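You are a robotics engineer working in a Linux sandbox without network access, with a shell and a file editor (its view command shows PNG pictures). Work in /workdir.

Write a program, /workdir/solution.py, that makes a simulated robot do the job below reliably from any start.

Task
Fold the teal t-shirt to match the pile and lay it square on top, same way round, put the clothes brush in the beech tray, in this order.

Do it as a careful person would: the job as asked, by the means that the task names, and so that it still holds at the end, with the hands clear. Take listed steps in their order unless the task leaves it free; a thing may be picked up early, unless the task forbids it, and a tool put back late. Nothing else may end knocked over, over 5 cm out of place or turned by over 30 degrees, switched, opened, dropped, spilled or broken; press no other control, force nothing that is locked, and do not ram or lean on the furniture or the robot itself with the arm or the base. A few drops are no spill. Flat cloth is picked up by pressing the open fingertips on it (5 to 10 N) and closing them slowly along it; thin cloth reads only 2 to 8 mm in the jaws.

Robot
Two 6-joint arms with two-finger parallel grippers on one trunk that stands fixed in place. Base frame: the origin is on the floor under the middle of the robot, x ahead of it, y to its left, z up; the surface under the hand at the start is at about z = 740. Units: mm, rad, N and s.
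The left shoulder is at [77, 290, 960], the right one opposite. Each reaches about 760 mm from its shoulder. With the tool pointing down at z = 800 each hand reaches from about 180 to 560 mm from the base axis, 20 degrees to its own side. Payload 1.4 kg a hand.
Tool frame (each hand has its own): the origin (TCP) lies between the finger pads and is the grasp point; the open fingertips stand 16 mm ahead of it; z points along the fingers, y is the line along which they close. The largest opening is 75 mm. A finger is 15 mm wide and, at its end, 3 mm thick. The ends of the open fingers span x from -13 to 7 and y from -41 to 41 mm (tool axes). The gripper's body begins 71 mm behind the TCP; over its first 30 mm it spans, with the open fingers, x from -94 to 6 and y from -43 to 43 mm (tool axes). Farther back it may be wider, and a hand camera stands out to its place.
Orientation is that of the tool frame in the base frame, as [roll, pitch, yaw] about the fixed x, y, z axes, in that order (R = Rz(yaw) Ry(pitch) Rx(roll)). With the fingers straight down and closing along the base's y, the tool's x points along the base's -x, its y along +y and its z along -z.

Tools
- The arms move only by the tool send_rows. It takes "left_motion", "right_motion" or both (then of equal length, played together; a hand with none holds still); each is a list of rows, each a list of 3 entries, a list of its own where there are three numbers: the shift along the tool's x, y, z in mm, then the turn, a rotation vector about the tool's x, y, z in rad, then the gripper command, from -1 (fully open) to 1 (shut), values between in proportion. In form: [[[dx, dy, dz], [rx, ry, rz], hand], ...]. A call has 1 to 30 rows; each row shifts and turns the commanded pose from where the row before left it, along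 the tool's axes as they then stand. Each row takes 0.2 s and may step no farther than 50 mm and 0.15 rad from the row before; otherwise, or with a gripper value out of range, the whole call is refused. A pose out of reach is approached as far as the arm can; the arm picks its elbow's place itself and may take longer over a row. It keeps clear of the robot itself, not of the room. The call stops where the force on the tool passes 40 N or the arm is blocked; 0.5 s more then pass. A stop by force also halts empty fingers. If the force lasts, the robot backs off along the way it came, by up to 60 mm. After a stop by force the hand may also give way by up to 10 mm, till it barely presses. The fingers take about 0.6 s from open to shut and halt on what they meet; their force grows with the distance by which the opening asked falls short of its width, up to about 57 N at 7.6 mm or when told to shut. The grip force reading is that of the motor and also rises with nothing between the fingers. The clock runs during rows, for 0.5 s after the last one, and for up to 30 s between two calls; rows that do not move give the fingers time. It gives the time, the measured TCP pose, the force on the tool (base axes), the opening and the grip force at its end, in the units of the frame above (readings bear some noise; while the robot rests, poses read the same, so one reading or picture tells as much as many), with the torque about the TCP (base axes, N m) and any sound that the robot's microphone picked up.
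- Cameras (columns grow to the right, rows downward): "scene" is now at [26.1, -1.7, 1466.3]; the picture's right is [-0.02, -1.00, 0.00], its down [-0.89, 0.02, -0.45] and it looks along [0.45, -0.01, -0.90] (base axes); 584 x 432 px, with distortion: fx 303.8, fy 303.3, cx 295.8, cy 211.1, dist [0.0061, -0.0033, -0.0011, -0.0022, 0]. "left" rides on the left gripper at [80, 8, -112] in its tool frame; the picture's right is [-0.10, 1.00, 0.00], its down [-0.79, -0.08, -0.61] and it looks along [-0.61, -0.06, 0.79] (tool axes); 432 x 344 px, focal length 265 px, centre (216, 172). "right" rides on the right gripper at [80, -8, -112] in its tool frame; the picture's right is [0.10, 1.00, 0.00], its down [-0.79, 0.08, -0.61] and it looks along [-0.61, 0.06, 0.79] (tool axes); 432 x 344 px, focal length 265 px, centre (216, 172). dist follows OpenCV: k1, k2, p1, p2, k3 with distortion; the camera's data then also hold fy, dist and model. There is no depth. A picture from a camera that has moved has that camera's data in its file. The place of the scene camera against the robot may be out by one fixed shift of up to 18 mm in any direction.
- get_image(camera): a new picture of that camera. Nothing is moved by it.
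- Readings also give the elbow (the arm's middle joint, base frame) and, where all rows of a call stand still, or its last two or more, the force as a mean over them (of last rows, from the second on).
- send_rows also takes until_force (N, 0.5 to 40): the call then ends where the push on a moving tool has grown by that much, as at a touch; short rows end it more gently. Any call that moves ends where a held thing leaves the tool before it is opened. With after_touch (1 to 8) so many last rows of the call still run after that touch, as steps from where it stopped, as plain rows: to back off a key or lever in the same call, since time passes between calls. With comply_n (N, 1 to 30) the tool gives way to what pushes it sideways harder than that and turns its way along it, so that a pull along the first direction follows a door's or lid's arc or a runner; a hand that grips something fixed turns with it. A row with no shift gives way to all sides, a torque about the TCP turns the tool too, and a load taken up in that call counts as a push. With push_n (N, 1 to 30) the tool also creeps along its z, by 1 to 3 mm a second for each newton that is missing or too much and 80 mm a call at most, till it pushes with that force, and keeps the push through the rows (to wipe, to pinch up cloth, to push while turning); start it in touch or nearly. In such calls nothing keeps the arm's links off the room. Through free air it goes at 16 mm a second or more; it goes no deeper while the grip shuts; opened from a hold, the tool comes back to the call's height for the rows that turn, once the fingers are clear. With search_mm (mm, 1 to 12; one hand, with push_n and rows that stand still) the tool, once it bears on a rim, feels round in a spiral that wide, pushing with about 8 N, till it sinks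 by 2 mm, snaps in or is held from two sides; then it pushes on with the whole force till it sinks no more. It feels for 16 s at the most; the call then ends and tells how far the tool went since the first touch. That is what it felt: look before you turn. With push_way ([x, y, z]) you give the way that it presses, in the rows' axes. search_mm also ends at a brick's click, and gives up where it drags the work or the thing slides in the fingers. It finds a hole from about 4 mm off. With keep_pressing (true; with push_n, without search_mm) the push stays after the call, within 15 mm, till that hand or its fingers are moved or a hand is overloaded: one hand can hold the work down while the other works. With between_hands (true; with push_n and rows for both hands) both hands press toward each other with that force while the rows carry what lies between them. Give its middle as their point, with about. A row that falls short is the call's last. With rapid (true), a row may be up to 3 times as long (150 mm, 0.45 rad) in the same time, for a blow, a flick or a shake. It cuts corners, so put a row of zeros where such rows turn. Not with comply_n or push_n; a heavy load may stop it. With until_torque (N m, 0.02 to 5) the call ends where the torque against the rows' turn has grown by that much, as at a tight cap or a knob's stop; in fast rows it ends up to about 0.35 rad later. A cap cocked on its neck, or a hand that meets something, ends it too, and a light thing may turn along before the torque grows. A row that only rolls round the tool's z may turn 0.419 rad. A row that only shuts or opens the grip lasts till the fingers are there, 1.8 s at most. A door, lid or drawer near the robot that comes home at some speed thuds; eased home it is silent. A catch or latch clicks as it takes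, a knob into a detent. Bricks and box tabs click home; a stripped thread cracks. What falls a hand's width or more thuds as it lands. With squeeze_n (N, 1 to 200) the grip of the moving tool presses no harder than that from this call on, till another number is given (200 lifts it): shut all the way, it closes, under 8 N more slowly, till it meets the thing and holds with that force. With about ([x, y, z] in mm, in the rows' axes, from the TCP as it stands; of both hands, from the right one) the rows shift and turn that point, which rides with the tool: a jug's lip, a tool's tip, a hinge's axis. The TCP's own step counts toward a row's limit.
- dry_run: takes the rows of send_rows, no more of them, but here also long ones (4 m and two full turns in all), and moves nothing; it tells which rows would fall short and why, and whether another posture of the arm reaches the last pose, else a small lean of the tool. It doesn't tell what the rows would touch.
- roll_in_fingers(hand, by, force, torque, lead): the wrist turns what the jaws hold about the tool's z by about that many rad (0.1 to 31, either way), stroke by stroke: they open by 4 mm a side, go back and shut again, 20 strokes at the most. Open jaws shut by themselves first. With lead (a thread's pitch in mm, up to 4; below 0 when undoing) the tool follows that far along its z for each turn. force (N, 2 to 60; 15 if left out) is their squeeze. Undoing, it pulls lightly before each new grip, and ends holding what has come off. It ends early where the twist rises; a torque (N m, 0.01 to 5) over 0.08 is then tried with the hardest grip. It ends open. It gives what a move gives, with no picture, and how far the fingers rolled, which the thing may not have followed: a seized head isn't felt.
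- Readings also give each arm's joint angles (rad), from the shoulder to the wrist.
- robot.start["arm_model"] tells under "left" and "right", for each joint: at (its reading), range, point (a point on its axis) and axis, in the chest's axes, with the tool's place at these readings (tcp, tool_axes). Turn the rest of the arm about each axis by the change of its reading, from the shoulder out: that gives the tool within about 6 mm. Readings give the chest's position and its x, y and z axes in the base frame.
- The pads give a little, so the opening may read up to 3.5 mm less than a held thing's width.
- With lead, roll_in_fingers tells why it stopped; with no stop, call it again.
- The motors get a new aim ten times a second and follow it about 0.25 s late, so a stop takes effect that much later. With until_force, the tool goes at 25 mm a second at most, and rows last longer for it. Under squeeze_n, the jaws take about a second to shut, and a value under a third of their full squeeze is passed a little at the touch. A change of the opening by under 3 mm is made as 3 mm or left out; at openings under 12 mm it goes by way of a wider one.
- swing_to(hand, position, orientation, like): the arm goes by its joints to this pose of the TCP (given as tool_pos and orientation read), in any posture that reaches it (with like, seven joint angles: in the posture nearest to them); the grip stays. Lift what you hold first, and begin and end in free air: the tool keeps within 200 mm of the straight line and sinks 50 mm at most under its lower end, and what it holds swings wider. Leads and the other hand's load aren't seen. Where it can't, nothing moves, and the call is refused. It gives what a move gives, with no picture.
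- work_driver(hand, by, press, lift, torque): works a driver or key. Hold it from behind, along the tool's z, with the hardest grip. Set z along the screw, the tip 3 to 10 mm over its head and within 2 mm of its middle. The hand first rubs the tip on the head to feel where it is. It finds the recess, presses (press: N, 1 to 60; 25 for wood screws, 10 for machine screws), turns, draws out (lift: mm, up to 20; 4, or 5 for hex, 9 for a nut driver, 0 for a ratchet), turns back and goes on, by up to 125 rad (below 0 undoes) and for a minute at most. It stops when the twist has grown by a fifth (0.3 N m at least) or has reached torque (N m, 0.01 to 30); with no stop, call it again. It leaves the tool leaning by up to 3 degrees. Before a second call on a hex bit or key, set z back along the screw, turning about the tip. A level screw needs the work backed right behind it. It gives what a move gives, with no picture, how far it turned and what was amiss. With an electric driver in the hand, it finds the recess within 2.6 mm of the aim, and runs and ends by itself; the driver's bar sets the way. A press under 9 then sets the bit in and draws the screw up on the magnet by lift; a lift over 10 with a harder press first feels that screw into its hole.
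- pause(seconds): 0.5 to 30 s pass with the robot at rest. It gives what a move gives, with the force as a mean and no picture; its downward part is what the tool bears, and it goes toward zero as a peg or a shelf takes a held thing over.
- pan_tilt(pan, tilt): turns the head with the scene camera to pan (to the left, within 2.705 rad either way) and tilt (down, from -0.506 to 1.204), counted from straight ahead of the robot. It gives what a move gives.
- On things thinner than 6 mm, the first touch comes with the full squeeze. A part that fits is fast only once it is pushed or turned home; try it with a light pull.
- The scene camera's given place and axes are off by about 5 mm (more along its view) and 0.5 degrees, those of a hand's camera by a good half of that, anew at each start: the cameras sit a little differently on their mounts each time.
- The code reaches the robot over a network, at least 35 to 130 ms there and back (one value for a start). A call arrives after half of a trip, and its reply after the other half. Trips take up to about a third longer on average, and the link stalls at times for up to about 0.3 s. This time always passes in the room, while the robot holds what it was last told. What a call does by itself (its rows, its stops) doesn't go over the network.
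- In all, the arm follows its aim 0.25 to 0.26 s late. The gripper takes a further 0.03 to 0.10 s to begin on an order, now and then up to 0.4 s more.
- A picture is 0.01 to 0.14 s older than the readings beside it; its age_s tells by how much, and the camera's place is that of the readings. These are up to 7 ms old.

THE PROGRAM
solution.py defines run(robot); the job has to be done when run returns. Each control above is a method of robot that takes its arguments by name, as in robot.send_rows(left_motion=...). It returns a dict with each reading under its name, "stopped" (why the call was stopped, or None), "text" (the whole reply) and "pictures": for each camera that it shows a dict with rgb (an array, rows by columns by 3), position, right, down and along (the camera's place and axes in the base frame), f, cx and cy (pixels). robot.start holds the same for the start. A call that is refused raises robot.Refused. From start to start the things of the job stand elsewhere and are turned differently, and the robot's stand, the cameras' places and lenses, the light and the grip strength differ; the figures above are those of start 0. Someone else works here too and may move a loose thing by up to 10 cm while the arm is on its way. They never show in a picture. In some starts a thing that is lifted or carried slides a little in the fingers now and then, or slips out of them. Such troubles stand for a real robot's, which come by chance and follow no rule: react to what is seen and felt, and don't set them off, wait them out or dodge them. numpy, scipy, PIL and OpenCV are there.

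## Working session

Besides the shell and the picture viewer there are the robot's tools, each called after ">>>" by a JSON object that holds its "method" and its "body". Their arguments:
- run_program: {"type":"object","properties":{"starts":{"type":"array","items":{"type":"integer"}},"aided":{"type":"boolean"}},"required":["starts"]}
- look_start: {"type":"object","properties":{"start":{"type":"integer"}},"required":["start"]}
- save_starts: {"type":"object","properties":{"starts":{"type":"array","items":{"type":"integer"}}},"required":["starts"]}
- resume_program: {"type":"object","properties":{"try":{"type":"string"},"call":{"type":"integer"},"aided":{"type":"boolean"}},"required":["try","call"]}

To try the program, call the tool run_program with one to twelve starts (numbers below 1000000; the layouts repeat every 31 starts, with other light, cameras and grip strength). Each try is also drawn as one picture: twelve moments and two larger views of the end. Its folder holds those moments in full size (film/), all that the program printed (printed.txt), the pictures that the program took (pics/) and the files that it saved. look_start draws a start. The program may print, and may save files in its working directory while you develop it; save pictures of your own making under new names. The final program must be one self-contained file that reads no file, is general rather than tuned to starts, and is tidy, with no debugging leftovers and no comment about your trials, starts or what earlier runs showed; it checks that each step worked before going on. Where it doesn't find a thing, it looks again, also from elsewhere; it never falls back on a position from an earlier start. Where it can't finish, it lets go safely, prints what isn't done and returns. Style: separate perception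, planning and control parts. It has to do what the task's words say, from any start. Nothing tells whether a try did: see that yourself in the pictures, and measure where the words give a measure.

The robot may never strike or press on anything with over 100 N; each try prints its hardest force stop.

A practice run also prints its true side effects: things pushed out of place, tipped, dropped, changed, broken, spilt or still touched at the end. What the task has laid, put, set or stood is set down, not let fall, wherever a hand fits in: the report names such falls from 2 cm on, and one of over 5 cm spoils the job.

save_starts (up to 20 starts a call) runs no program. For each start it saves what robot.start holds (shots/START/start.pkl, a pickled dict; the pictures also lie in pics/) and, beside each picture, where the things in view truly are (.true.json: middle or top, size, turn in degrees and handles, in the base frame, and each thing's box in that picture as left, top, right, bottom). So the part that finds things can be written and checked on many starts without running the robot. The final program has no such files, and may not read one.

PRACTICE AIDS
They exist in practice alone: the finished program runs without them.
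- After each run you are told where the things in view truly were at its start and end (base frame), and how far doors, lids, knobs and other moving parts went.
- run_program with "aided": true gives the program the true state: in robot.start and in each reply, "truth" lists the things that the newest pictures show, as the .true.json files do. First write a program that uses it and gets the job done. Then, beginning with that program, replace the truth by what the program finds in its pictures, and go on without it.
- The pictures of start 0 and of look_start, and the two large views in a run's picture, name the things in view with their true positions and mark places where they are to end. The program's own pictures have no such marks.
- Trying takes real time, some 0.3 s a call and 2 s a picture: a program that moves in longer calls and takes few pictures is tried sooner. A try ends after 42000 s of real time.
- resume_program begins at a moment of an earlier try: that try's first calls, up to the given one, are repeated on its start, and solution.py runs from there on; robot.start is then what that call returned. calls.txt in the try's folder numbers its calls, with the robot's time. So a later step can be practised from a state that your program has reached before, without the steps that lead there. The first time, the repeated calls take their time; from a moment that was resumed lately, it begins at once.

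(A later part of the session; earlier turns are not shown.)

View /workdir/v/a.png

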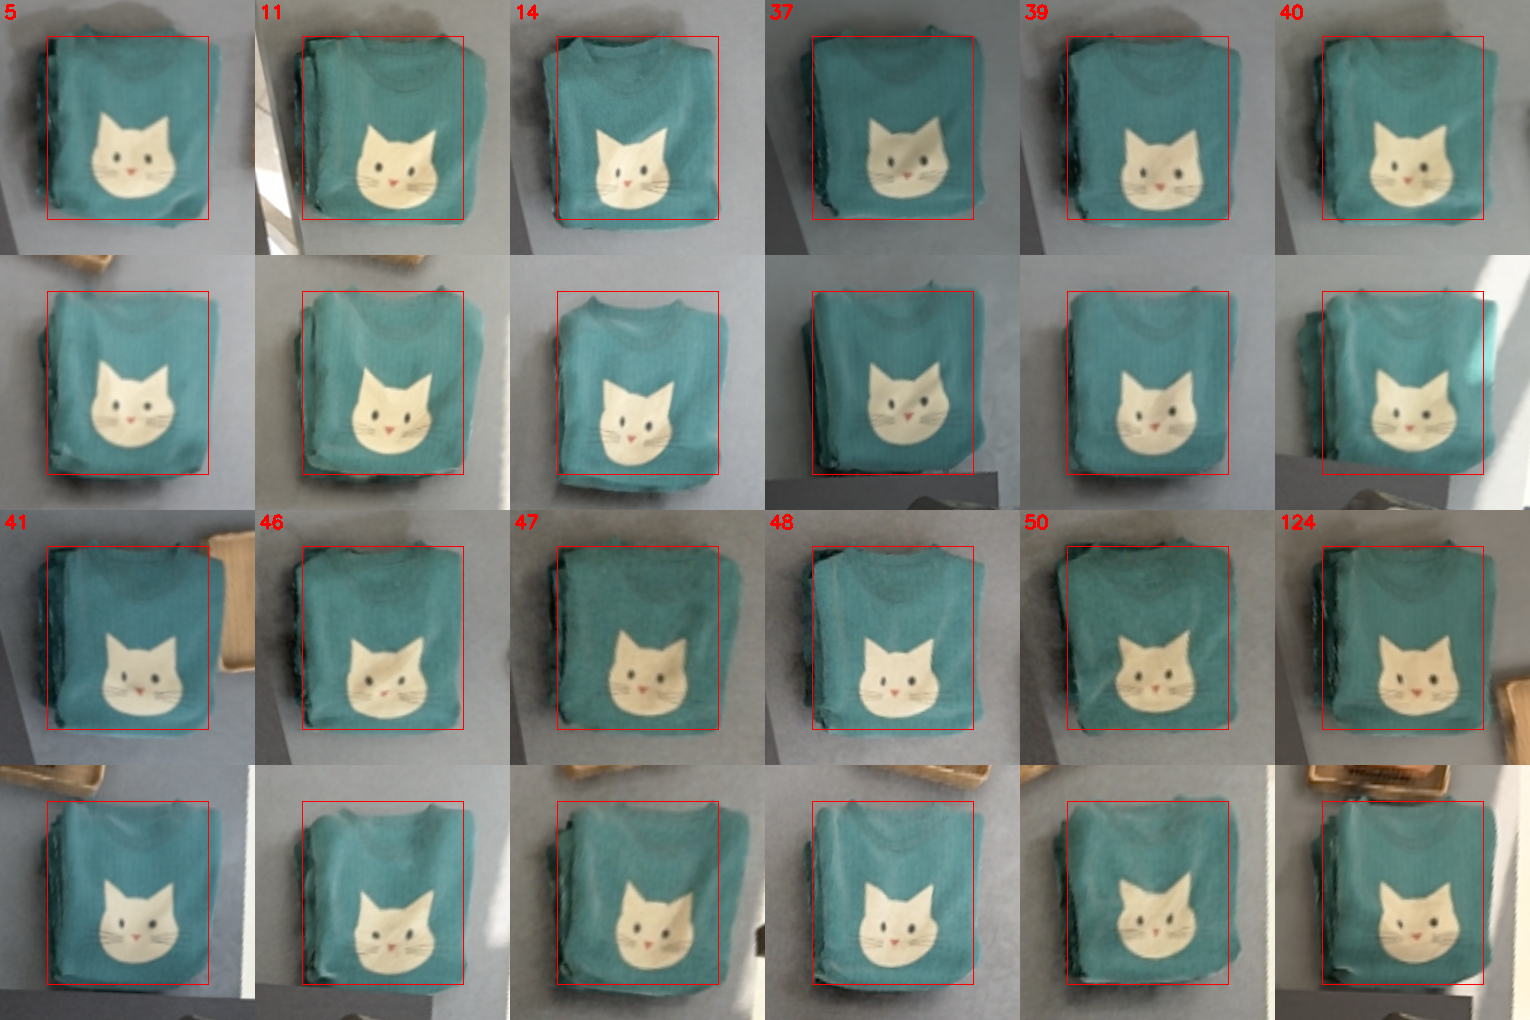

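```bash
cd /workdir && cat tools/rep.py
```

```text
"""rep.py RUN : one line a start: pinches, strip, berth error, packet against the top box, pile against its start"""
import sys;sys.path.insert(0,'/workdir/tools')
from show import *
I=lambda v:' '.join(f'{x:.0f}' for x in np.ravel(v))
def shirt(x): return next((t for t in x['truth'] if t['name'].startswith('teal')),None)
def packet(x):
    B=boxes(x);t=shirt(x)
    if not B or not t: return '-'
    c=B[0].local(np.array(t['corners'])[:,:2]);c=[c[np.argmax(c@d)] for d in ((1,1),(1,-1),(-1,1),(-1,-1))]
    h=B[0].local(np.array(t['own_corners'])[:2,:2])
    return f"top L{c[0][1]:.0f} R{-c[1][1]:.0f} a{c[0][0]:.0f},{c[1][0]:.0f} fold L{c[2][1]:.0f} R{-c[3][1]:.0f} a{c[2][0]:.0f},{c[3][0]:.0f} neck {I(B[0].local(np.array(t['neck'][:2])))} hem {I(h[:,0])} z{t['top_z']-776:.0f}"
def rel(B,ref): return '/'.join(I([*r.local(b.middle),wrap(b.heading-r.heading)]) for b,r in zip(B,ref))
if __name__=='__main__':
  for d in runs(sys.argv[1],[int(k) for k in sys.argv[2:]]):
    D=pickle.load(open(d+'/data.pkl','rb'));L=open(d+'/log.txt').read()
    s=f"{num(d)}: "+' '.join(h[0]+o for h,o in re.findall(r'PINCH (\w+) .* ([\d.]+)\n',L))
    x=pick(D,'berth');t=shirt(x);B=boxes(x)
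    if t and B:
        c=B[0].local(np.array(t['corners'])[:,:2]);c=np.array([c[np.argmax(c@d)] for d in ((1,1),(1,-1),(-1,1),(-1,-1))]);s+=f" | strip {I(c[:,1]*[1,-1,1,-1])} gap {c[2:,0].mean()-117:.0f}"
    s+=' | '+packet(pick(D,'end'))+'\n      berth '+rel(B[1:],B)+' drag '+rel(boxes(pick(D,'laid'))[:1],B)+' back '+rel(boxes(pick(D,'back')),boxes(D[1]))+' end '+rel(boxes(pick(D,'end')),boxes(D[1]))
    T={t['name']:t for t in pick(D,'end')['truth']};b=T.get('clothes brush');tr=T.get('tee tray')
    if b and tr: s+=' brush '+I([*Box(np.array(tr['top'][:2]),tr['yaw'],0).local(np.array(b['centre'][:2])),b['centre'][2]-761,b['tilt']])
    print(s,'TEXT%d'%L.count('TEXT') if 'TEXT' in L else '')
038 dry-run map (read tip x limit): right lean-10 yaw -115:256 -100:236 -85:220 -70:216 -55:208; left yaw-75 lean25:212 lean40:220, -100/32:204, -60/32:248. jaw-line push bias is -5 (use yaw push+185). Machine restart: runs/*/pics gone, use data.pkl
039 (skew V, slide sleeve, jaw skew +4): near piles + layout 16 OK. new: 2 pile not put back, 7 brush stuck at handover, 19 brush not moved, 9 knob pushed (brush rest), 18 tray dragged
039 causes: 7 close-view colour threshold; 19 brush moved during descent & lies on its side (finder must accept); 18 follow_tray false None + put-back too low hooked tray; 9 low carry swept knob, yaw flipped 180 at tray heading 90; 2 skim aborts in return push. tools/pics.py COLS RUN:start:n
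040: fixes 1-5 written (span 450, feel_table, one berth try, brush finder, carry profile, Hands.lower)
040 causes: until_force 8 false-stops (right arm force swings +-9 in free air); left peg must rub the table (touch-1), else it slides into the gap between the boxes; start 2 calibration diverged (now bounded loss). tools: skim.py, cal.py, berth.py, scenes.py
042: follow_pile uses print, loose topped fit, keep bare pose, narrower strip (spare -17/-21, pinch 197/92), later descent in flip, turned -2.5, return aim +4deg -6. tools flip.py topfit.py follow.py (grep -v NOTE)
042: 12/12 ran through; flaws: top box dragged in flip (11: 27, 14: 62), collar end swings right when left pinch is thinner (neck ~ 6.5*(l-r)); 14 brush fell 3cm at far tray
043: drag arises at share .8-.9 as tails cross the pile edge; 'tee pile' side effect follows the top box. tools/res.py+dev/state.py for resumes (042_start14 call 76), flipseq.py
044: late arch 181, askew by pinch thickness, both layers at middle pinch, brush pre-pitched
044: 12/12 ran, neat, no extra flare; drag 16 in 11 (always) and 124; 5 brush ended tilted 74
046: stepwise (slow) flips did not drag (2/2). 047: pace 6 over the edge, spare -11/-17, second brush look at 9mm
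```

```bash
cd /workdir && cat src/a_head.py src/d_plan.py
```

```text
"""Folds the teal t-shirt, lays it on the pile, then puts the clothes brush in the tray.

Lengths are in mm and angles in degrees, in the robot's base frame, unless a name says otherwise.
"""
import math
from dataclasses import dataclass, field, replace
from functools import reduce

import cv2
import numpy as np
from scipy.interpolate import PchipInterpolator
from scipy.ndimage import gaussian_filter1d, map_coordinates
from scipy.optimize import least_squares
from scipy.spatial import ConvexHull
from scipy.spatial.transform import Rotation

HANDS = ("left", "right")
SIDE = {"left": 1.0, "right": -1.0}
UP = np.array([0.0, 0.0, 1.0])
FULL_OPENING = 75.0
TABLE_Z = 740.0
CLOTH_Z = TABLE_Z + 3
PLATE_CORNER = np.array([152.7, 401.0, 910.0])  # the plate that carries the arms: x, |y|, z
PLATE_REAR = -71.5
PILE_TOP = TABLE_Z + 38
TRAY_FLOOR = 5.0  # height over the table


class Trouble(Exception):
    """A step has not worked."""


def norm(v):
    return float(np.linalg.norm(v))


def unit(v):
    return np.asarray(v, float) / max(norm(v), 1e-9)


def way(angle):
    """The level unit vector of a heading."""
    return np.array([math.cos(math.radians(angle)), math.sin(math.radians(angle))])


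def heading(v):
    return math.degrees(math.atan2(v[1], v[0]))


def wrap(angle, period=360.0):
    return (angle + period / 2) % period - period / 2


def at(xy, z):
    return np.array([xy[0], xy[1], z], float)


def turn(rotvec):
    return cv2.Rodrigues(np.asarray(rotvec, float))[0]


def rotvec_of(axes):
    return Rotation.from_matrix(axes).as_rotvec()


def tempered(misfits):
    """Misfits for a least-squares fit that pays little heed to the large ones."""
    return np.sign(misfits) * np.sqrt(np.log1p(misfits ** 2))


@dataclass
class Box:
    """A thing on the table. Its own axes run along its heading (on clothes, toward the collar) and to the left of it."""
    middle: np.ndarray
    heading: float
    size: tuple

    def at(self, middle, heading):
        return Box(np.array(middle, float), float(heading), self.size)

    def toward(self, other, share):
        return self.at(self.middle + share * (other.middle - self.middle), self.heading + share * wrap(other.heading - self.heading))

    def axes(self):
        return np.array([way(self.heading), way(self.heading + 90)])

    def point(self, ahead, left):
        return self.middle + np.array([ahead, left]) @ self.axes()

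    def local(self, points):
        return (points - self.middle) @ self.axes().T

    def corners(self, margin=0.0):
        a, b = np.array(self.size) / 2 + margin
        return np.array([self.point(a, b), self.point(-a, b), self.point(-a, -b), self.point(a, -b)])

    def rim(self, margin=0.0):
        corners = self.corners(margin)
        return np.linspace(corners, np.roll(corners, 1, axis=0), 12).reshape(-1, 2)

    def distance(self, points):
        """How far points lie outside the box; below zero inside it."""
        out = np.abs(self.local(points)) - np.array(self.size) / 2
        return np.linalg.norm(np.maximum(out, 0), axis=-1) + np.minimum(out.max(-1), 0)


# ---------------------------------------------------------------------------------------------
# Planning: the job
#
# The shirt is pinched at the hem and the shoulder on its left fold line, hung up, and laid down with
# a sweep out and back that leaves both sides folded under: a strip. The pile is slid up to the strip's
# hem. The strip is lifted by its middle and drawn onto the pile, which folds its lower half under.
# Then the pile is slid back to its place.
# ---------------------------------------------------------------------------------------------

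STRIP_SIZE = (460.0, 216.0)
STRIP_Z = TABLE_Z + 15  # height of its rounded edges
STRIP_HEADING = 77.0
STRIP_ENDS = {"left": (244.0, 88.0), "right": (-206.0, 88.0)}  # where the pinches end, in the strip's axes
STRIP_SPARE = {"left": -11.0, "right": -17.0}  # its ends spread when it is drawn onto the pile
PINCH_OPENING = 38.0
HEM_GAP = 16.0  # between the strip and the pile
PILE_DRAG = 2.4  # N
PILE_GYRATION = 105.0  # the radius at which friction resists the pile's turning
JAW_SKEW = 4.0  # between the line of the two open fingertips and the tool's y
SKIM_Z = TABLE_Z + 5  # the height of the fingertips as they push the pile
EASY_REACH = 620.0  # from an arm's base to where it pinches well
BRUSH_GRIP = 12.0  # height of the fingertips over the foot of the brush
LOW_CARRY, HIGH_CARRY = 15.0, 40.0  # heights of its foot over the table
HANDOVER = Box(np.array([400.0, 0.0]), 0.0, BRUSH.size)


def level_axes(places, wishes, z=CLOTH_Z):
    """Tool axes near the wished ones with which each hand's two fingertips meet the table together."""
    hinge = next(iter(wishes.values()))[:, 1]
    return settle({h: at(places[h], z) for h in places}, wishes, hinge, level=True)[0]


def plan_strip(tray, clutter):
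    """Where the strip is to lie: clear of other things, and with room for the pile at its hem."""
    def cost(strip):
        berth = pile_berth(strip)
        crowding = max(22 - strip.distance(clutter).min(initial=99), 0) + max(30 - tray.distance(berth.corners()).min(), 0)
        return norm(strip.point(-strip.size[0] / 2, 0) - (382, -47)) + 3 * crowding

    hems = [np.array([x, y]) for x in np.arange(352.0, 383, 5) for y in np.arange(-97.0, -46, 5)]
    return min((Box(hem + way(STRIP_HEADING) * STRIP_SIZE[0] / 2, STRIP_HEADING, STRIP_SIZE) for hem in hems), key=cost)


def pile_berth(strip):
    """The pile in line with a strip, its collar end toward the strip's hem."""
    return Box(strip.point(-(strip.size[0] + PILE.size[0]) / 2 - HEM_GAP, 0), strip.heading, PILE.size)


def berth_miss(pile, berth):
    """How far the pile's collar end and its heading are off its berth, as a share of what does no harm."""
    shift = pile.point(pile.size[0] / 2, 0) - berth.point(berth.size[0] / 2, 0)
    return max(np.abs([*berth.axes() @ shift, wrap(pile.heading - berth.heading)]) / (28, 16, 8))


def plan_brush_rest(strip, pile, clutter):
    """A free place left of the strip where the brush can wait."""
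    def cost(rest):
        crowding = max(50 - rest.distance(clutter).min(initial=99), 0) + max(70 - strip.distance(rest.corners()).min(), 0)
        return norm(rest.middle - (290, 530)) + 6 * crowding

    nearest = max(pile.corners()[:, 0].min() + 5, 235)
    places = [np.array([x, y]) for x in nearest + np.arange(0, 200, 10) for y in np.arange(470.0, 620, 10)]
    return min((Box(place, 80.0, BRUSH.size) for place in places), key=cost)


def fold_line_pinch(shirt, hand, deeper=0.0):
    """Where and with which tool axes a hand pinches the left fold line: the right at the hem, the left at the shoulder."""
    corner, distance, inset = {"right": (142, 92, 18), "left": (70, -197, 9)}[hand]
    edge, inward = edge_point(shirt, corner, distance)
    place = {hand: edge + (inset + deeper) * way(inward)}
    return place, level_axes(place, {hand: tool_axes(0)})


def plan_draw(shirt):
    """Where the hands press on the left sleeve and hem corner, and how they slide, to bring the shoulder within reach; None if it is."""
    shoulder = fold_line_pinch(shirt, "left")[0]["left"]
    excess = norm(shoulder - arm_base("left")) - EASY_REACH
    if excess < 30:
        return None
    places = {"left": shirt[np.argmax(shirt @ way(70))] + 55 * way(-108), "right": shirt[np.argmax(shirt @ way(142))] + 58 * way(-58)}
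    axes = level_axes(places, {"left": tool_axes(-18), "right": tool_axes(45, 25)})
    return places, axes, min(1.1 * excess, 100) * unit(places["left"] - shoulder)


def sight_stops(shirt, hand):
    """Stops from which a hand's camera sees the shirt's edge in many postures; the last is over the hand's first pinch."""
    side, middle = SIDE[hand], shirt.mean(0)

    def toward(corner, inset, distance, yaw=0.0, lean=0.0):
        place = shirt[np.argmax(shirt @ way(corner * side))]
        place = at(place + inset * unit(middle - place), CLOTH_Z)
        reach = heading(place[:2] - arm_base(hand))
        axes = wish = tool_axes(reach + yaw, lean, reach)
        tip = place + distance * UP
        for _ in range(4):
            axes = settle({hand: tip}, {hand: wish})[0][hand]
            tip = np.maximum((tip + place - distance * axes[:, 2] + 0.28 * (distance - 160) * axes[:, 0]) / 2, (270, -np.inf, 0))
        return Stop({hand: tip}, {hand: axes}, PINCH_OPENING, pace=45)

    place, axes = fold_line_pinch(shirt, hand)
    return [toward(90, 70, 200, 75), toward(90, 40, 90), toward(90, 70, 200, -75), toward(140, 40, 120), toward(90, 230, 260),
            toward(-90, 60, 170, lean=20), Stop({hand: at(place[hand], 803)}, axes, pace=45)]


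def wrap_course(held, strip):
    """The way of the hands from the two pinches on the fold line to the laid strip, in parts; then the way that lets go."""
    along, across = way(strip.heading), way(strip.heading - 90)
    ends = {h: strip.point(*STRIP_ENDS[h]) for h in HANDS}
    first = (held["left"] + held["right"])[:2] / 2
    hang = (ends["left"] + ends["right"]) / 2 + 65 * across
    between = hang + (45, -85)

    def carried(middle, angle, span, z, left, right):
        return Stop({h: at(middle + SIDE[h] * way(angle) * span / 2, z) for h in HANDS}, {"left": left, "right": right})

    def swept(out, z, lean, spare=1.0, **more):
        tips = {h: at(ends[h] + (out + spare * STRIP_SPARE[h]) * across, z + spare * STRIP_SPARE[h]) for h in HANDS}
        axes = {h: tool_axes(strip.heading - 2 - 5 * SIDE[h], lean, strip.heading - 92) for h in HANDS}
        return Stop(tips, axes, free=at(along, 0), **more)

    lift = [Stop({"left": at(held["left"], 800)}, pace=20),
            carried(0.7 * first + 0.3 * between, 15, 360, 840, tool_axes(15, 15, 0), tool_axes(25, 30, 60)),
            carried(0.2 * first + 0.8 * between, 42, 405, 940, tool_axes(40, 20, 0), tool_axes(45, 20, 30)),
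            carried((between + hang) / 2, 62, 438, 1060, tool_axes(58, 35, 0), tool_axes(72, 30, 0)),
            swept(72, 1140, 45, 0.5), swept(12, 1150, 45, 0.5, pace=15)]
    out = [swept(37, 1110, 42, 0.7, pace=15), swept(187, 1011, 35, pace=22), swept(273, 925, 35, pace=22)]
    back = [swept(136, 855, 30, 0.5, pace=20), swept(25, 772, 20, 0, pace=20), swept(0, 752, 20, 0, pace=10)]
    let_go = [swept(-3, 758, 20, 0, opening=30, rows=3), swept(-15, 780, 10, 0, pace=10), swept(-5, 830, 0, 0)]
    return [lift, out, back], let_go


def middle_pinches(strip, outline, deeper=0.0):
    """Where and with which tool axes the hands pinch the two edges of the strip, on the line of its last fold."""
    station = strip.size[0] / 2 - 240
    right, left = strip_edges(outline, strip, station)
    places = {"left": strip.point(station, left - 15 - deeper), "right": strip.point(station, right + 15 + deeper)}
    return places, level_axes(places, {"left": tool_axes(strip.heading - 90, 10), "right": tool_axes(strip.heading - 75, 10)}, 745)


def flip_course(held, axes, thickness, strip, pile):
    """The way that draws the strip, held at its middle, in an arch onto the pile; then the way that lets go.

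    The hands go highest and slowest where the strip's ends cross the pile's edge. The thicker pinch has shortened its side more.
    """
    askew = -0.3 - 1.2 * np.clip(thickness["left"] - thickness["right"], -2, 2)
    first, last = (held["left"] + held["right"])[:2] / 2, pile.point(-107, -9)
    span = norm((held["left"] - held["right"])[:2]) + 4
    top = PILE_TOP - TABLE_Z

    def stop(share, height, wider=0.0, pace=49.0, **more):
        turned = share * (wrap(pile.heading - strip.heading) + askew)
        left = way(strip.heading + 90 + turned)
        tips = {h: at(first + share * (last - first) + SIDE[h] * left * (span + wider) / 2, TABLE_Z + height) for h in HANDS}
        return Stop(tips, {h: turn(UP * math.radians(turned)) @ axes[h] for h in HANDS}, pace=pace, free=at(left, 0), **more)

    keys = np.array([(0.01, 25), (0.2, 100), (0.5, 138), (0.66, 168), (0.77, 181), (0.865, 152), (0.935, 112), (1.0, top + 22)])
    run = np.concatenate([[0], np.cumsum(np.linalg.norm(np.diff(keys, axis=0) * (norm(last - first), 1), axis=1))])
    arch = PchipInterpolator(run, keys)(np.linspace(0, run[-1], int(run[-1] / 20) + 2)[1:])
    let_go = [stop(1, top + 24, opening=32, rows=3, floor=PILE_TOP), stop(1.012, top + 55, 20, 10), stop(0.96, top + 95, 40, 30)]
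    return [[stop(*keys[0], pace=10)], [stop(share, height, pace=6 if 0.6 < share < 0.95 else 49) for share, height in arch]], let_go


def arc(pile, distance, turned):
    """The pile after it has slid to its left by a distance (below zero: to its right) while turning evenly."""
    chord = distance * np.sinc(turned / 360)
    return pile.at(pile.middle + chord * way(pile.heading + 90 + turned / 2), pile.heading + turned)


def plan_arcs(pile, distance, miss):
    """One or two arcs, each a distance and a turn, after which a function of the pile's place gives the least miss."""
    def misfit(guess):
        end = pile
        for turned in guess[1:]:
            end = arc(end, guess[0], turned)
        bends = np.abs(guess[1:]) / (abs(guess[0]) + 1)
        backward = max(10 - guess[0] * np.sign(distance), 0)
        return np.concatenate([miss(end), bends / 0.35, np.maximum(bends - 0.33, 0) / 0.01, [backward]])

    fits = [least_squares(misfit, [distance / count] + [0.0] * count) for count in (1, 2)]
    length, *turns = min(fits, key=lambda fit: fit.cost + 0.3 * len(fit.x)).x
    return [(length, turned) for turned in turns]


def can_straddle(pile, home, berth):
    """Whether the right hand fits behind the pile's rear right corner, clear of the robot and of the wall."""
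    no_room_to_push = pile.middle[1] > berth.middle[1] - 60
    return no_room_to_push or pile.corners()[2, 0] > 235 and pile.middle[1] > max(home.middle[1] + 25, -290)


def plan_fetch(pile, berth, tray):
    """The arcs that take the pile to where both hands reach it."""
    def miss(end):
        corners = end.corners()
        return [max(255 - corners[2, 0], 0) / 6, max(280 - end.middle[0], 0) / 15, max(25 - tray.distance(corners).min(), 0) / 4,
                (end.middle[1] - berth.middle[1] + 42) / 2, (end.heading - 38) / 8]

    return plan_arcs(pile, max(berth.middle[1] - 42 - pile.middle[1], 30), miss)


def plan_return(pile, home):
    return plan_arcs(pile, pile.local(home.middle)[1], lambda end: [*(end.middle - home.middle) / (6, 3), wrap(end.heading - home.heading) / 3])


def in_groups(stops, size=5):
    count = math.ceil(len(stops) / size)
    return [stops[len(stops) * i // count:len(stops) * (i + 1) // count] for i in range(count)]


def push_course(pile, arcs, topped):
    """Groups of stops with which the open right hand pushes the pile by its side along arcs; then the way off it."""
    side = np.sign(arcs[0][0])
    lean, drag = (18, 1.3 * PILE_DRAG) if topped else (10, PILE_DRAG)
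    first_lean = -14 if side > 0 else lean  # at the table's end the wrist keeps away from the wall
    start = pile.middle

    def stop(pile, ahead, gap, height=0.0, force=0.0, pace=30.0):
        push = pile.heading + 90 * side
        tilt = min(lean, first_lean + 16 * (gap < 20) + norm(pile.middle - start) / 5)
        tip = at(pile.point(ahead, -side * (pile.size[1] / 2 + 14 + gap)), SKIM_Z + height)
        return Stop({"right": tip}, {"right": tool_axes(wrap(push + 180 + JAW_SKEW), tilt, push)}, FULL_OPENING, pace,
                    floor=SKIM_Z, loads={"right": -force * at(way(push), 0)})

    groups = []
    for distance, turned in arcs:
        ahead = float(np.clip(PILE_GYRATION ** 2 * math.radians(turned) / distance, -58, 58))
        if not groups:
            groups.append([stop(pile, ahead, 36, 115, pace=48), stop(pile, ahead, 36, 35), stop(pile, ahead, 30, 6, pace=8)])
        groups.append([stop(pile, ahead, 12, pace=14), stop(pile, ahead, 3, pace=10), stop(pile, ahead, 0, force=drag, pace=8)])
        steps = math.ceil(abs(distance) / 12)
        groups += in_groups([stop(arc(pile, t * distance, t * turned), ahead, 0, force=drag) for t in np.arange(1, steps + 1) / steps])
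        pile = arc(pile, distance, turned)
        groups.append([stop(pile, ahead, 2, pace=10), stop(pile, ahead, 14, pace=12)])
    return groups, [stop(pile, ahead, 19, 20, pace=15), stop(pile, ahead, 40, 115, pace=40)]


def two_hand_course(stop, poses, gap, force):
    """Groups of stops with which both hands close in on the pile and take it through poses; then the way off it."""
    first, last = poses[0], poses[-1]
    groups = [[stop(first, gap, 105, pace=48), stop(first, gap, 34), stop(first, gap, 14, pace=8), stop(first, 0.7 * gap, 10, pace=8)],
              [stop(first, 3, pace=8), stop(first, 0, force=force / 2, pace=6)]]
    groups += in_groups([stop(pose, 0, force=force) for pose in poses[1:]])
    return groups, [stop(last, 2, 5, pace=8), stop(last, 0.5 * gap, 20, pace=10), stop(last, gap, 45, pace=20), stop(last, gap, 115, pace=35)]


def shares(pile, goal):
    steps = math.ceil(math.hypot(norm(goal.middle - pile.middle), 2.4 * wrap(goal.heading - pile.heading)) / 12)
    return np.linspace(0, 1, steps + 2)


def berth_course(pile, berth):
    """The open fingers of the two hands straddle opposite corners of the pile and guide it to its berth."""
    half = np.array(pile.size) / 2
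    opening = 56.0

    def pose(share):
        askew = (1 - share) * wrap(pile.heading - berth.heading)
        ahead, left = (1 - share) * berth.local(pile.middle)
        return berth.at(berth.point(min(ahead, half[0] - half @ np.abs(way(askew)) + 12 * (1 - share)), left), berth.heading + askew)

    def stop(pile, gap, height=0.0, force=0.0, pace=30.0):
        diagonal = pile.heading + 45
        skew = {"left": 0.0, "right": np.clip(min((275 - pile.corners()[2, 0]) / 1.5, 100 - diagonal), 0, 22)}  # clear of the robot
        axes = {h: tool_axes(diagonal - 180 + skew[h], lean) for h, lean in zip(HANDS, (32, -10))}
        outward = {h: gap * way(diagonal) + 7 * way(diagonal + skew[h]) - opening / 2 * way(diagonal - skew[h]) for h in HANDS}
        tips = {h: at(pile.point(*SIDE[h] * half) + SIDE[h] * outward[h], SKIM_Z - 2.5 * SIDE[h] + height) - 3 * axes[h][:, 0] for h in HANDS}
        return Stop(tips, axes, opening, pace, floor=SKIM_Z, free=axes["left"][:, 1], loads={h: SIDE[h] * force * at(way(diagonal), 0) for h in HANDS})

    return two_hand_course(stop, [pile] + [pose(share) for share in shares(pile, berth)[1:]], 24.0, 4.0)


def twist_course(pile, goal, tray):
    """The shut fingers of the two hands push on opposite sides of the pile, near its ends, and turn it clockwise."""
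    contact = np.array([80.0, pile.size[1] / 2])

    def pose(share):
        return pile.at(pile.middle + min(2.5 * share, 1) * (goal.middle - pile.middle), pile.heading + share * wrap(goal.heading - pile.heading))

    def stop(pile, gap, height=0.0, force=0.0, pace=30.0):
        outward = at(way(pile.heading + 90), 0)
        axes = {"left": tool_axes(-86, 38), "right": tool_axes(-65, 12, pile.heading + 90)}
        girth = {h: np.abs(outward @ axes[h]) @ [7.5, 3, 0] for h in HANDS}
        tips = {h: at(pile.point(*SIDE[h] * contact), SKIM_Z - 1.5 - 3 * SIDE[h] + height) + SIDE[h] * outward * (gap + girth[h]) - 3 * axes[h][:, 0] for h in HANDS}
        return Stop(tips, axes, 0, pace, floor=SKIM_Z, free=outward, loads={h: SIDE[h] * force * outward for h in HANDS})

    gap = float(np.clip(tray.distance(pile.point(*-contact)) - 22, 16, 24))
    return two_hand_course(stop, [pose(share) for share in shares(pile, goal)], gap, 1.1 * PILE_DRAG)


def brush_stop(hand, brush, z, pitch=0.0, pace=25.0):
    """The stop at which a hand holds the brush across its width, raised by as much as a lean makes its ends hang lower."""
    wish = tool_axes(brush.heading, pitch)
    hinge = at(way(heading(brush.middle - arm_base(hand)) - 90), 0)
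    axes = settle({hand: at(brush.middle, z)}, {hand: wish}, hinge)[0]
    droop = np.abs(brush.axes() @ (axes[hand] @ wish.T)[2, :2]) @ brush.size / 2
    return Stop({hand: at(brush.middle, z + droop)}, axes, pace=pace, free=hinge)


def pitch_of(axes):
    """How far the fingers lean along the brush that they hold."""
    return -math.degrees(math.asin(axes[2, 0]))


def roll_for(hand, brush):
    return wrap(brush.heading - heading(brush.middle - arm_base(hand)))


def handier(hand, brush, z, pitch=0.0):
    """The brush, headed whichever way round a hand holds it more easily."""
    ways = [brush.at(brush.middle, wrap(brush.heading + turned)) for turned in (0, 180)]
    return min((b for b in ways if abs(roll_for(hand, b)) < 105), key=lambda b: brush_stop(hand, b, z, pitch).tips[hand][2] + abs(roll_for(hand, b)) / 20)


def carry_course(hand, brush, goal, z, pitch, pile, hurdles):
    """The way that takes the held brush to above a goal: round the pile, and low until it nears the points in hurdles.

    z is the height of the fingertips while the brush stands on the table.
    """
    corners = [brush.middle, goal.middle]
    if pile.distance(np.linspace(*corners, 20)).min() < 90:
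        corners.insert(1, pile.point(pile.size[0] / 2 + 90, pile.size[1] / 2 + 100))
    places = np.vstack([brush.middle] + [np.linspace(a, b, int(norm(b - a) / 22) + 2)[1:] for a, b in zip(corners, corners[1:])])
    course, clearance = [], LOW_CARRY
    for place, roll in zip(places, np.linspace(roll_for(hand, brush), roll_for(hand, goal), len(places))):
        if np.linalg.norm(hurdles - place, axis=1).min(initial=np.inf) < 115:
            clearance = HIGH_CARRY
        course.append(brush_stop(hand, brush.at(place, heading(place - arm_base(hand)) + roll), z + clearance, pitch, 25 if course else 10))
    return course
```

```bash
cd /workdir && cat src/f_job.py
```

```text
# ---------------------------------------------------------------------------------------------
# Control: looking
# ---------------------------------------------------------------------------------------------

class Eyes:
    """Takes the pictures, and looks again, also from elsewhere, for what one of them does not show."""

    def __init__(self, robot, hands):
        self.robot, self.hands = robot, hands
        self.pan, self.fix, self.view = None, None, None

    def picture(self, camera):
        return self.robot.get_image(camera=camera)["pictures"][camera]

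    def look(self, pan=0.0):
        """A new view of the whole table, with the hands out of the way."""
        pictures = []
        if pan != self.pan:
            self.robot.pan_tilt(pan=pan, tilt=1.2)
            pictures.append(self.picture("scene"))
        self.hands.park()
        pictures.append(self.picture("scene"))
        if pan != self.pan:
            self.pan, self.fix = pan, aim_scene_camera(pictures)
        self.view = View(Camera(pictures[-1], self.fix))

    def find(self, name, finder, fresh=True):
        """What a finder makes of the table."""
        for pan in ([] if fresh else [None]) + [self.pan or 0.0, 0.3, -0.3]:
            if pan is not None:
                self.look(pan)
            found = finder(self.view)
            if found is not None:
                return found
        raise Trouble(f"the {name} is not to be seen")

    def sight(self, hand):
        return Sight(self.picture(hand), Arm(hand, *self.hands.reading(hand)), self.hands.opening(hand))

    def close_view(self, hand, place, laden=False):
        """The table round a place, as a hand's camera sees it."""
        return View(self.hands.calibration[hand].camera(self.sight(hand), laden), place - 190, place + 190)

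    def calibrate(self, hand, shirt):
        """Shows a hand the shirt from many sides, to learn how far its readings are off. Tells whether that has worked."""
        self.hands.park()
        sights = []
        for stop in sight_stops(shirt, hand):
            self.hands.move(stop)
            sights.append(self.sight(hand))
        return self.hands.calibration[hand].learn(sights, [1] * (len(sights) - 1) + [2], shirt)


# ---------------------------------------------------------------------------------------------
# Control: the job, step by step
# ---------------------------------------------------------------------------------------------

LEAST_CLOTH = 1.0  # the opening under which the fingers are empty
BOTH_LAYERS = 2.4  # the opening from which they hold the shirt's front and back


class Job:
    def __init__(self, robot):
        self.hands = Hands(robot)
        self.eyes = Eyes(robot, self.hands)
        self.home = self.pile = self.tray = self.clutter = self.site = None
        self.to_do = ["fold the t-shirt and lay it on the pile", "put the clothes brush in the tray"]

    def survey(self):
        """Finds the things, chooses the site for the folding and clears it of the brush."""
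        self.home = self.pile = self.eyes.find("pile", find_pile)
        self.tray = self.eyes.find("tray", find_tray, fresh=False)
        brush = self.eyes.find("brush", find_brush, fresh=False)
        clutter = find_clutter(self.eyes.view, brush)
        self.clutter = clutter[self.tray.distance(clutter) > 60]
        self.site = plan_strip(self.tray, self.clutter)
        rest = plan_brush_rest(self.site, self.pile, self.clutter)
        self.calibrate_hands()
        for attempt in range(6):
            brush = self.eyes.find("brush", find_brush, fresh=attempt > 0)
            if norm(brush.middle - rest.middle) < 30:
                return
            self.shift_brush("left", brush, rest)
        raise Trouble("the brush could not be moved out of the way")

    def calibrate_hands(self):
        for _ in range(3):
            shirt = self.see_shirt(fresh=False)
            agreed = [self.eyes.calibrate(hand, shirt) for hand in ("right", "left")]
            if norm(self.see_shirt().mean(0) - shirt.mean(0)) < 12 and all(agreed):
                return
        raise Trouble("the cameras do not agree on where the t-shirt lies")

    def see_shirt(self, fresh=True):
        return self.eyes.find("t-shirt", lambda view: find_shirt(view, self.pile), fresh)

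    def see_strip(self, fresh=True):
        """The outline of the shirt with its sides folded under, and the box along it."""
        outline = self.see_shirt(fresh)
        outline = self.eyes.view.lifted(outline, STRIP_Z)
        return outline, measure_strip(outline, self.site.heading)

    def see_pile(self, goal, shape=PILE, strip=None, fresh=True):
        """Finds the pile on the way from where it was to a goal."""
        guesses = [self.pile.toward(goal, share) for share in (1, 0.65, 0.3, 0)]
        self.pile = self.eyes.find("pile", lambda view: follow_pile(view, guesses, shape, strip), fresh)

    def push_pile(self, arcs, shape=PILE, strip=None):
        self.hands.skim(*push_course(self.pile, arcs, topped=shape is TOPPED_PILE))
        self.see_pile(reduce(lambda pile, step: arc(pile, *step), arcs, self.pile), shape, strip)

    def take_cloth(self, pinches, opening, thickness=LEAST_CLOTH, **more):
        """Pinches the cloth, again farther in and harder where a hand holds less than a thickness. Gives the tool axes."""
        wanting = None
        for attempt in range(5):
            places, axes = pinches(3.0 * attempt)
            self.hands.pinch({h: places[h] for h in wanting or places}, axes, opening + 4 * attempt, press=6.5 + 0.9 * attempt, **more)
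            wanting = [h for h in places if self.hands.opening(h) < (thickness if attempt < 3 else LEAST_CLOTH)]
            if not wanting:
                return axes
            self.hands.let_go(wanting, opening, 30)
        raise Trouble("the cloth could not be pinched")

    def carry_cloth(self, parts, let_go):
        for stops in parts:
            if min(self.hands.opening(h) for h in HANDS) < LEAST_CLOTH / 2:
                raise Trouble("the cloth slipped from the fingers")
            self.hands.move(*stops)
        self.hands.move(*let_go)

    def draw_shirt_near(self):
        """Slides the shirt toward the robot if its shoulder lies too far off. Gives its outline."""
        shirt = self.see_shirt(fresh=False)
        for _ in range(3):
            draw = plan_draw(shirt)
            if draw is None:
                break
            self.hands.slide(*draw)
            shirt = self.see_shirt()
        return shirt

    def fold_sides(self):
        """Makes the shirt into a strip on the site."""
        hands = self.hands
        shirt = self.draw_shirt_near()
        self.take_cloth(lambda deeper: fold_line_pinch(shirt, "right", deeper), PINCH_OPENING, BOTH_LAYERS)
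        hem = hands.aim["right"][0][:2]
        hands.move(Stop({"right": at(hem + (18, -4), 775)}, pace=15),
                   Stop({"right": at(hem + (43, -24), 790)}, {"right": tool_axes(15, 35, 80)}))
        self.take_cloth(lambda deeper: fold_line_pinch(shirt, "left", deeper), PINCH_OPENING)
        self.carry_cloth(*wrap_course({h: hands.aim[h][0] for h in HANDS}, self.site))

    def fetch_pile(self):
        """Slides the pile up to the strip's hem."""
        _, strip = self.see_strip()
        if abs(strip.size[0] - STRIP_SIZE[0]) > 70 or abs(strip.size[1] - STRIP_SIZE[1]) > 70:
            raise Trouble("the t-shirt's sides are not folded under")
        berth = pile_berth(strip)
        self.see_pile(self.pile, fresh=False)
        self.home = self.pile
        for slack in (1.0, 1.4, 2.2):
            for _ in range(3):
                if not can_straddle(self.pile, self.home, berth):
                    self.push_pile(plan_fetch(self.pile, berth, self.tray), strip=strip)
            self.hands.skim(*berth_course(self.pile, berth.at(berth.point(0, 4), berth.heading + 2.5)))
            self.see_pile(berth, strip=strip)
            if berth_miss(self.pile, berth) < slack:
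                return
        raise Trouble("the pile could not be brought up to the t-shirt")

    def fold_onto_pile(self):
        shirt, strip = self.see_strip(fresh=False)
        axes = self.take_cloth(lambda deeper: middle_pinches(strip, shirt, deeper), 42, BOTH_LAYERS, top=TABLE_Z + 4, clear=26)
        held, thickness = ({h: read(h) for h in HANDS} for read in (self.hands.tip, self.hands.opening))
        self.carry_cloth(*flip_course(held, axes, thickness, strip, self.pile))
        bare = self.pile
        self.see_pile(bare, TOPPED_PILE)
        if norm(self.pile.middle - bare.middle) < 40 and abs(wrap(self.pile.heading - bare.heading)) < 18:
            self.pile = bare  # it has not moved, and was seen better without the shirt
        if sum(map(area, self.eyes.view.outlines(self.eyes.view.teal, 2000))) > 2 * math.prod(PILE.size):
            raise Trouble("the t-shirt does not lie on the pile")

    def shirt_is_neat(self):
        """Whether the shirt lies within the outline of the pile."""
        outlines = self.eyes.view.outlines(self.eyes.view.teal, 2000, 12)
        silhouette = TOPPED_PILE.silhouette(self.eyes.view, self.pile.middle, self.pile.heading)
        return all(beyond(outline, silhouette).max() < 25 for outline in outlines)

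    def return_pile(self, shape=TOPPED_PILE):
        """Turns the pile back and pushes it to where it stood."""
        goal = self.home.at(self.home.point(-9, -5), self.home.heading + 4)  # the pushes shear the pile a little
        for _ in range(2):
            if wrap(self.pile.heading - goal.heading) > 20:
                turned_back = goal.at((max(goal.middle[0], 305), self.pile.middle[1] - 10), goal.heading)
                self.hands.skim(*twist_course(self.pile, turned_back, self.tray))
                self.see_pile(turned_back, shape)
        for _ in range(5):
            if self.pile.local(goal.middle)[1] < -20 and abs(wrap(self.pile.heading - goal.heading)) < 45:
                self.push_pile(plan_return(self.pile, goal), shape)
        if not self.pile_is_home():
            raise Trouble("the pile could not be put back")

    def pile_is_home(self):
        return norm(self.pile.middle - self.home.middle) < 45 and abs(wrap(self.pile.heading - self.home.heading)) < 25

    def grasp_brush(self, hand, brush, goal):
        """Takes the brush after a close look, with the lean that keeps it level at its goal. Tells whether the hand holds it."""
        hands, z = self.hands, TABLE_Z + BRUSH_GRIP
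        pitch = pitch_of(brush_stop(hand, handier(hand, goal, z), z).axes[hand])
        brush = handier(hand, brush, z, pitch)
        for _ in range(5):
            axes = brush_stop(hand, brush, z, pitch).axes
            hands.move(Stop({hand: at(brush.middle, z) - 70 * axes[hand][:, 2]}, axes, FULL_OPENING, pace=45))
            seen = find_brush(self.eyes.close_view(hand, brush.middle))
            if seen is None:
                return False
            shift, turned = seen.middle - brush.middle, wrap(seen.heading - brush.heading, 180)
            if norm(shift) > 9 or abs(turned) > 8:
                brush = handier(hand, seen, z, pitch)
                continue
            brush = brush.at(seen.middle, brush.heading + turned)
            axes = brush_stop(hand, brush, z, pitch).axes
            tips = {hand: at(brush.middle, z + 30 * abs(axes[hand][2, 1]))}
            if hands.lower(Stop(tips, axes)):
                hands.move(Stop(tips, axes, 0, rows=2), Stop(tips, axes, rows=3))
                if self.holds_brush(hand):
                    return True
            hands.let_go([hand], FULL_OPENING)
        return False

    def holds_brush(self, hand):
        return 24 < self.hands.opening(hand) < 55

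    def shift_brush(self, hand, brush, goal, into_tray=False):
        """One try at taking the brush and setting it down at a goal. If the tray is gone from there, the brush is put back."""
        hands = self.hands
        if not self.grasp_brush(hand, brush, goal):
            return
        tip, axes = hands.pose(hand)
        origin, z, pitch = brush.at(tip[:2], heading(axes[:2, 1]) - 90), tip[2], pitch_of(axes)
        hurdles = np.vstack([self.clutter, self.tray.rim(50)])

        def carry(start, end):
            for stops in in_groups(carry_course(hand, start, end, z, pitch, self.pile, hurdles), 9):
                if self.holds_brush(hand):
                    hands.move(*stops)
            return self.holds_brush(hand)

        def lay_in_tray():
            tray = follow_tray(self.eyes.close_view(hand, goal.middle, laden=True), self.tray)
            if tray is None:
                return False
            inside = goal.at(tray.middle, goal.heading + wrap(tray.heading - goal.heading, 180) / 2)
            hands.move(brush_stop(hand, inside, z + HIGH_CARRY - 6, pitch, 10))
            return hands.lower(brush_stop(hand, inside, z + TRAY_FLOOR - 3, pitch))

        goal = handier(hand, goal, z, pitch)
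        if carry(origin, goal):
            if not into_tray:
                hands.lower(brush_stop(hand, goal, z, pitch))
            elif not lay_in_tray() and carry(goal, origin):
                hands.lower(brush_stop(hand, origin, z, pitch))
        hands.let_go([hand], BRUSH.size[1] + 14, 70)

    def put_brush_in_tray(self):
        """The left hand brings the brush within the reach of the right one, which lays it in the tray."""
        for attempt in range(9):
            brush = self.eyes.find("brush", find_brush, fresh=attempt > 0)
            self.tray = self.eyes.find("tray", find_tray, fresh=False)
            if self.tray.distance(brush.corners(-8)).max() < 0:
                return
            if brush.middle[1] > 120:
                self.shift_brush("left", brush, HANDOVER)
            else:
                self.shift_brush("right", brush, brush.at(self.tray.middle, self.tray.heading), into_tray=True)
        raise Trouble("the brush does not lie in the tray")

    def work(self):
        self.survey()
        self.fold_sides()
        self.fetch_pile()
        self.fold_onto_pile()
        self.return_pile()
        self.to_do.pop(0)
        if not self.shirt_is_neat():
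            print("The t-shirt lies on the pile, but not quite square.")
        self.put_brush_in_tray()
        self.to_do.pop(0)

    def give_up(self):
        """Lets go, leaves the pile where it stood and takes the hands away."""
        self.hands.set_down()
        self.hands.park()
        if self.home is not None and not self.pile_is_home():
            self.see_pile(self.pile)
            self.return_pile(PILE)


def run(robot):
    job = Job(robot)
    for stage in (job.work, job.give_up, job.hands.park):
        try:
            stage()
            break
        except (Trouble, robot.Refused) as trouble:
            print(f"Stopped: {trouble}.")
    for step in job.to_do:
        print(f"Not done: {step}.")
```

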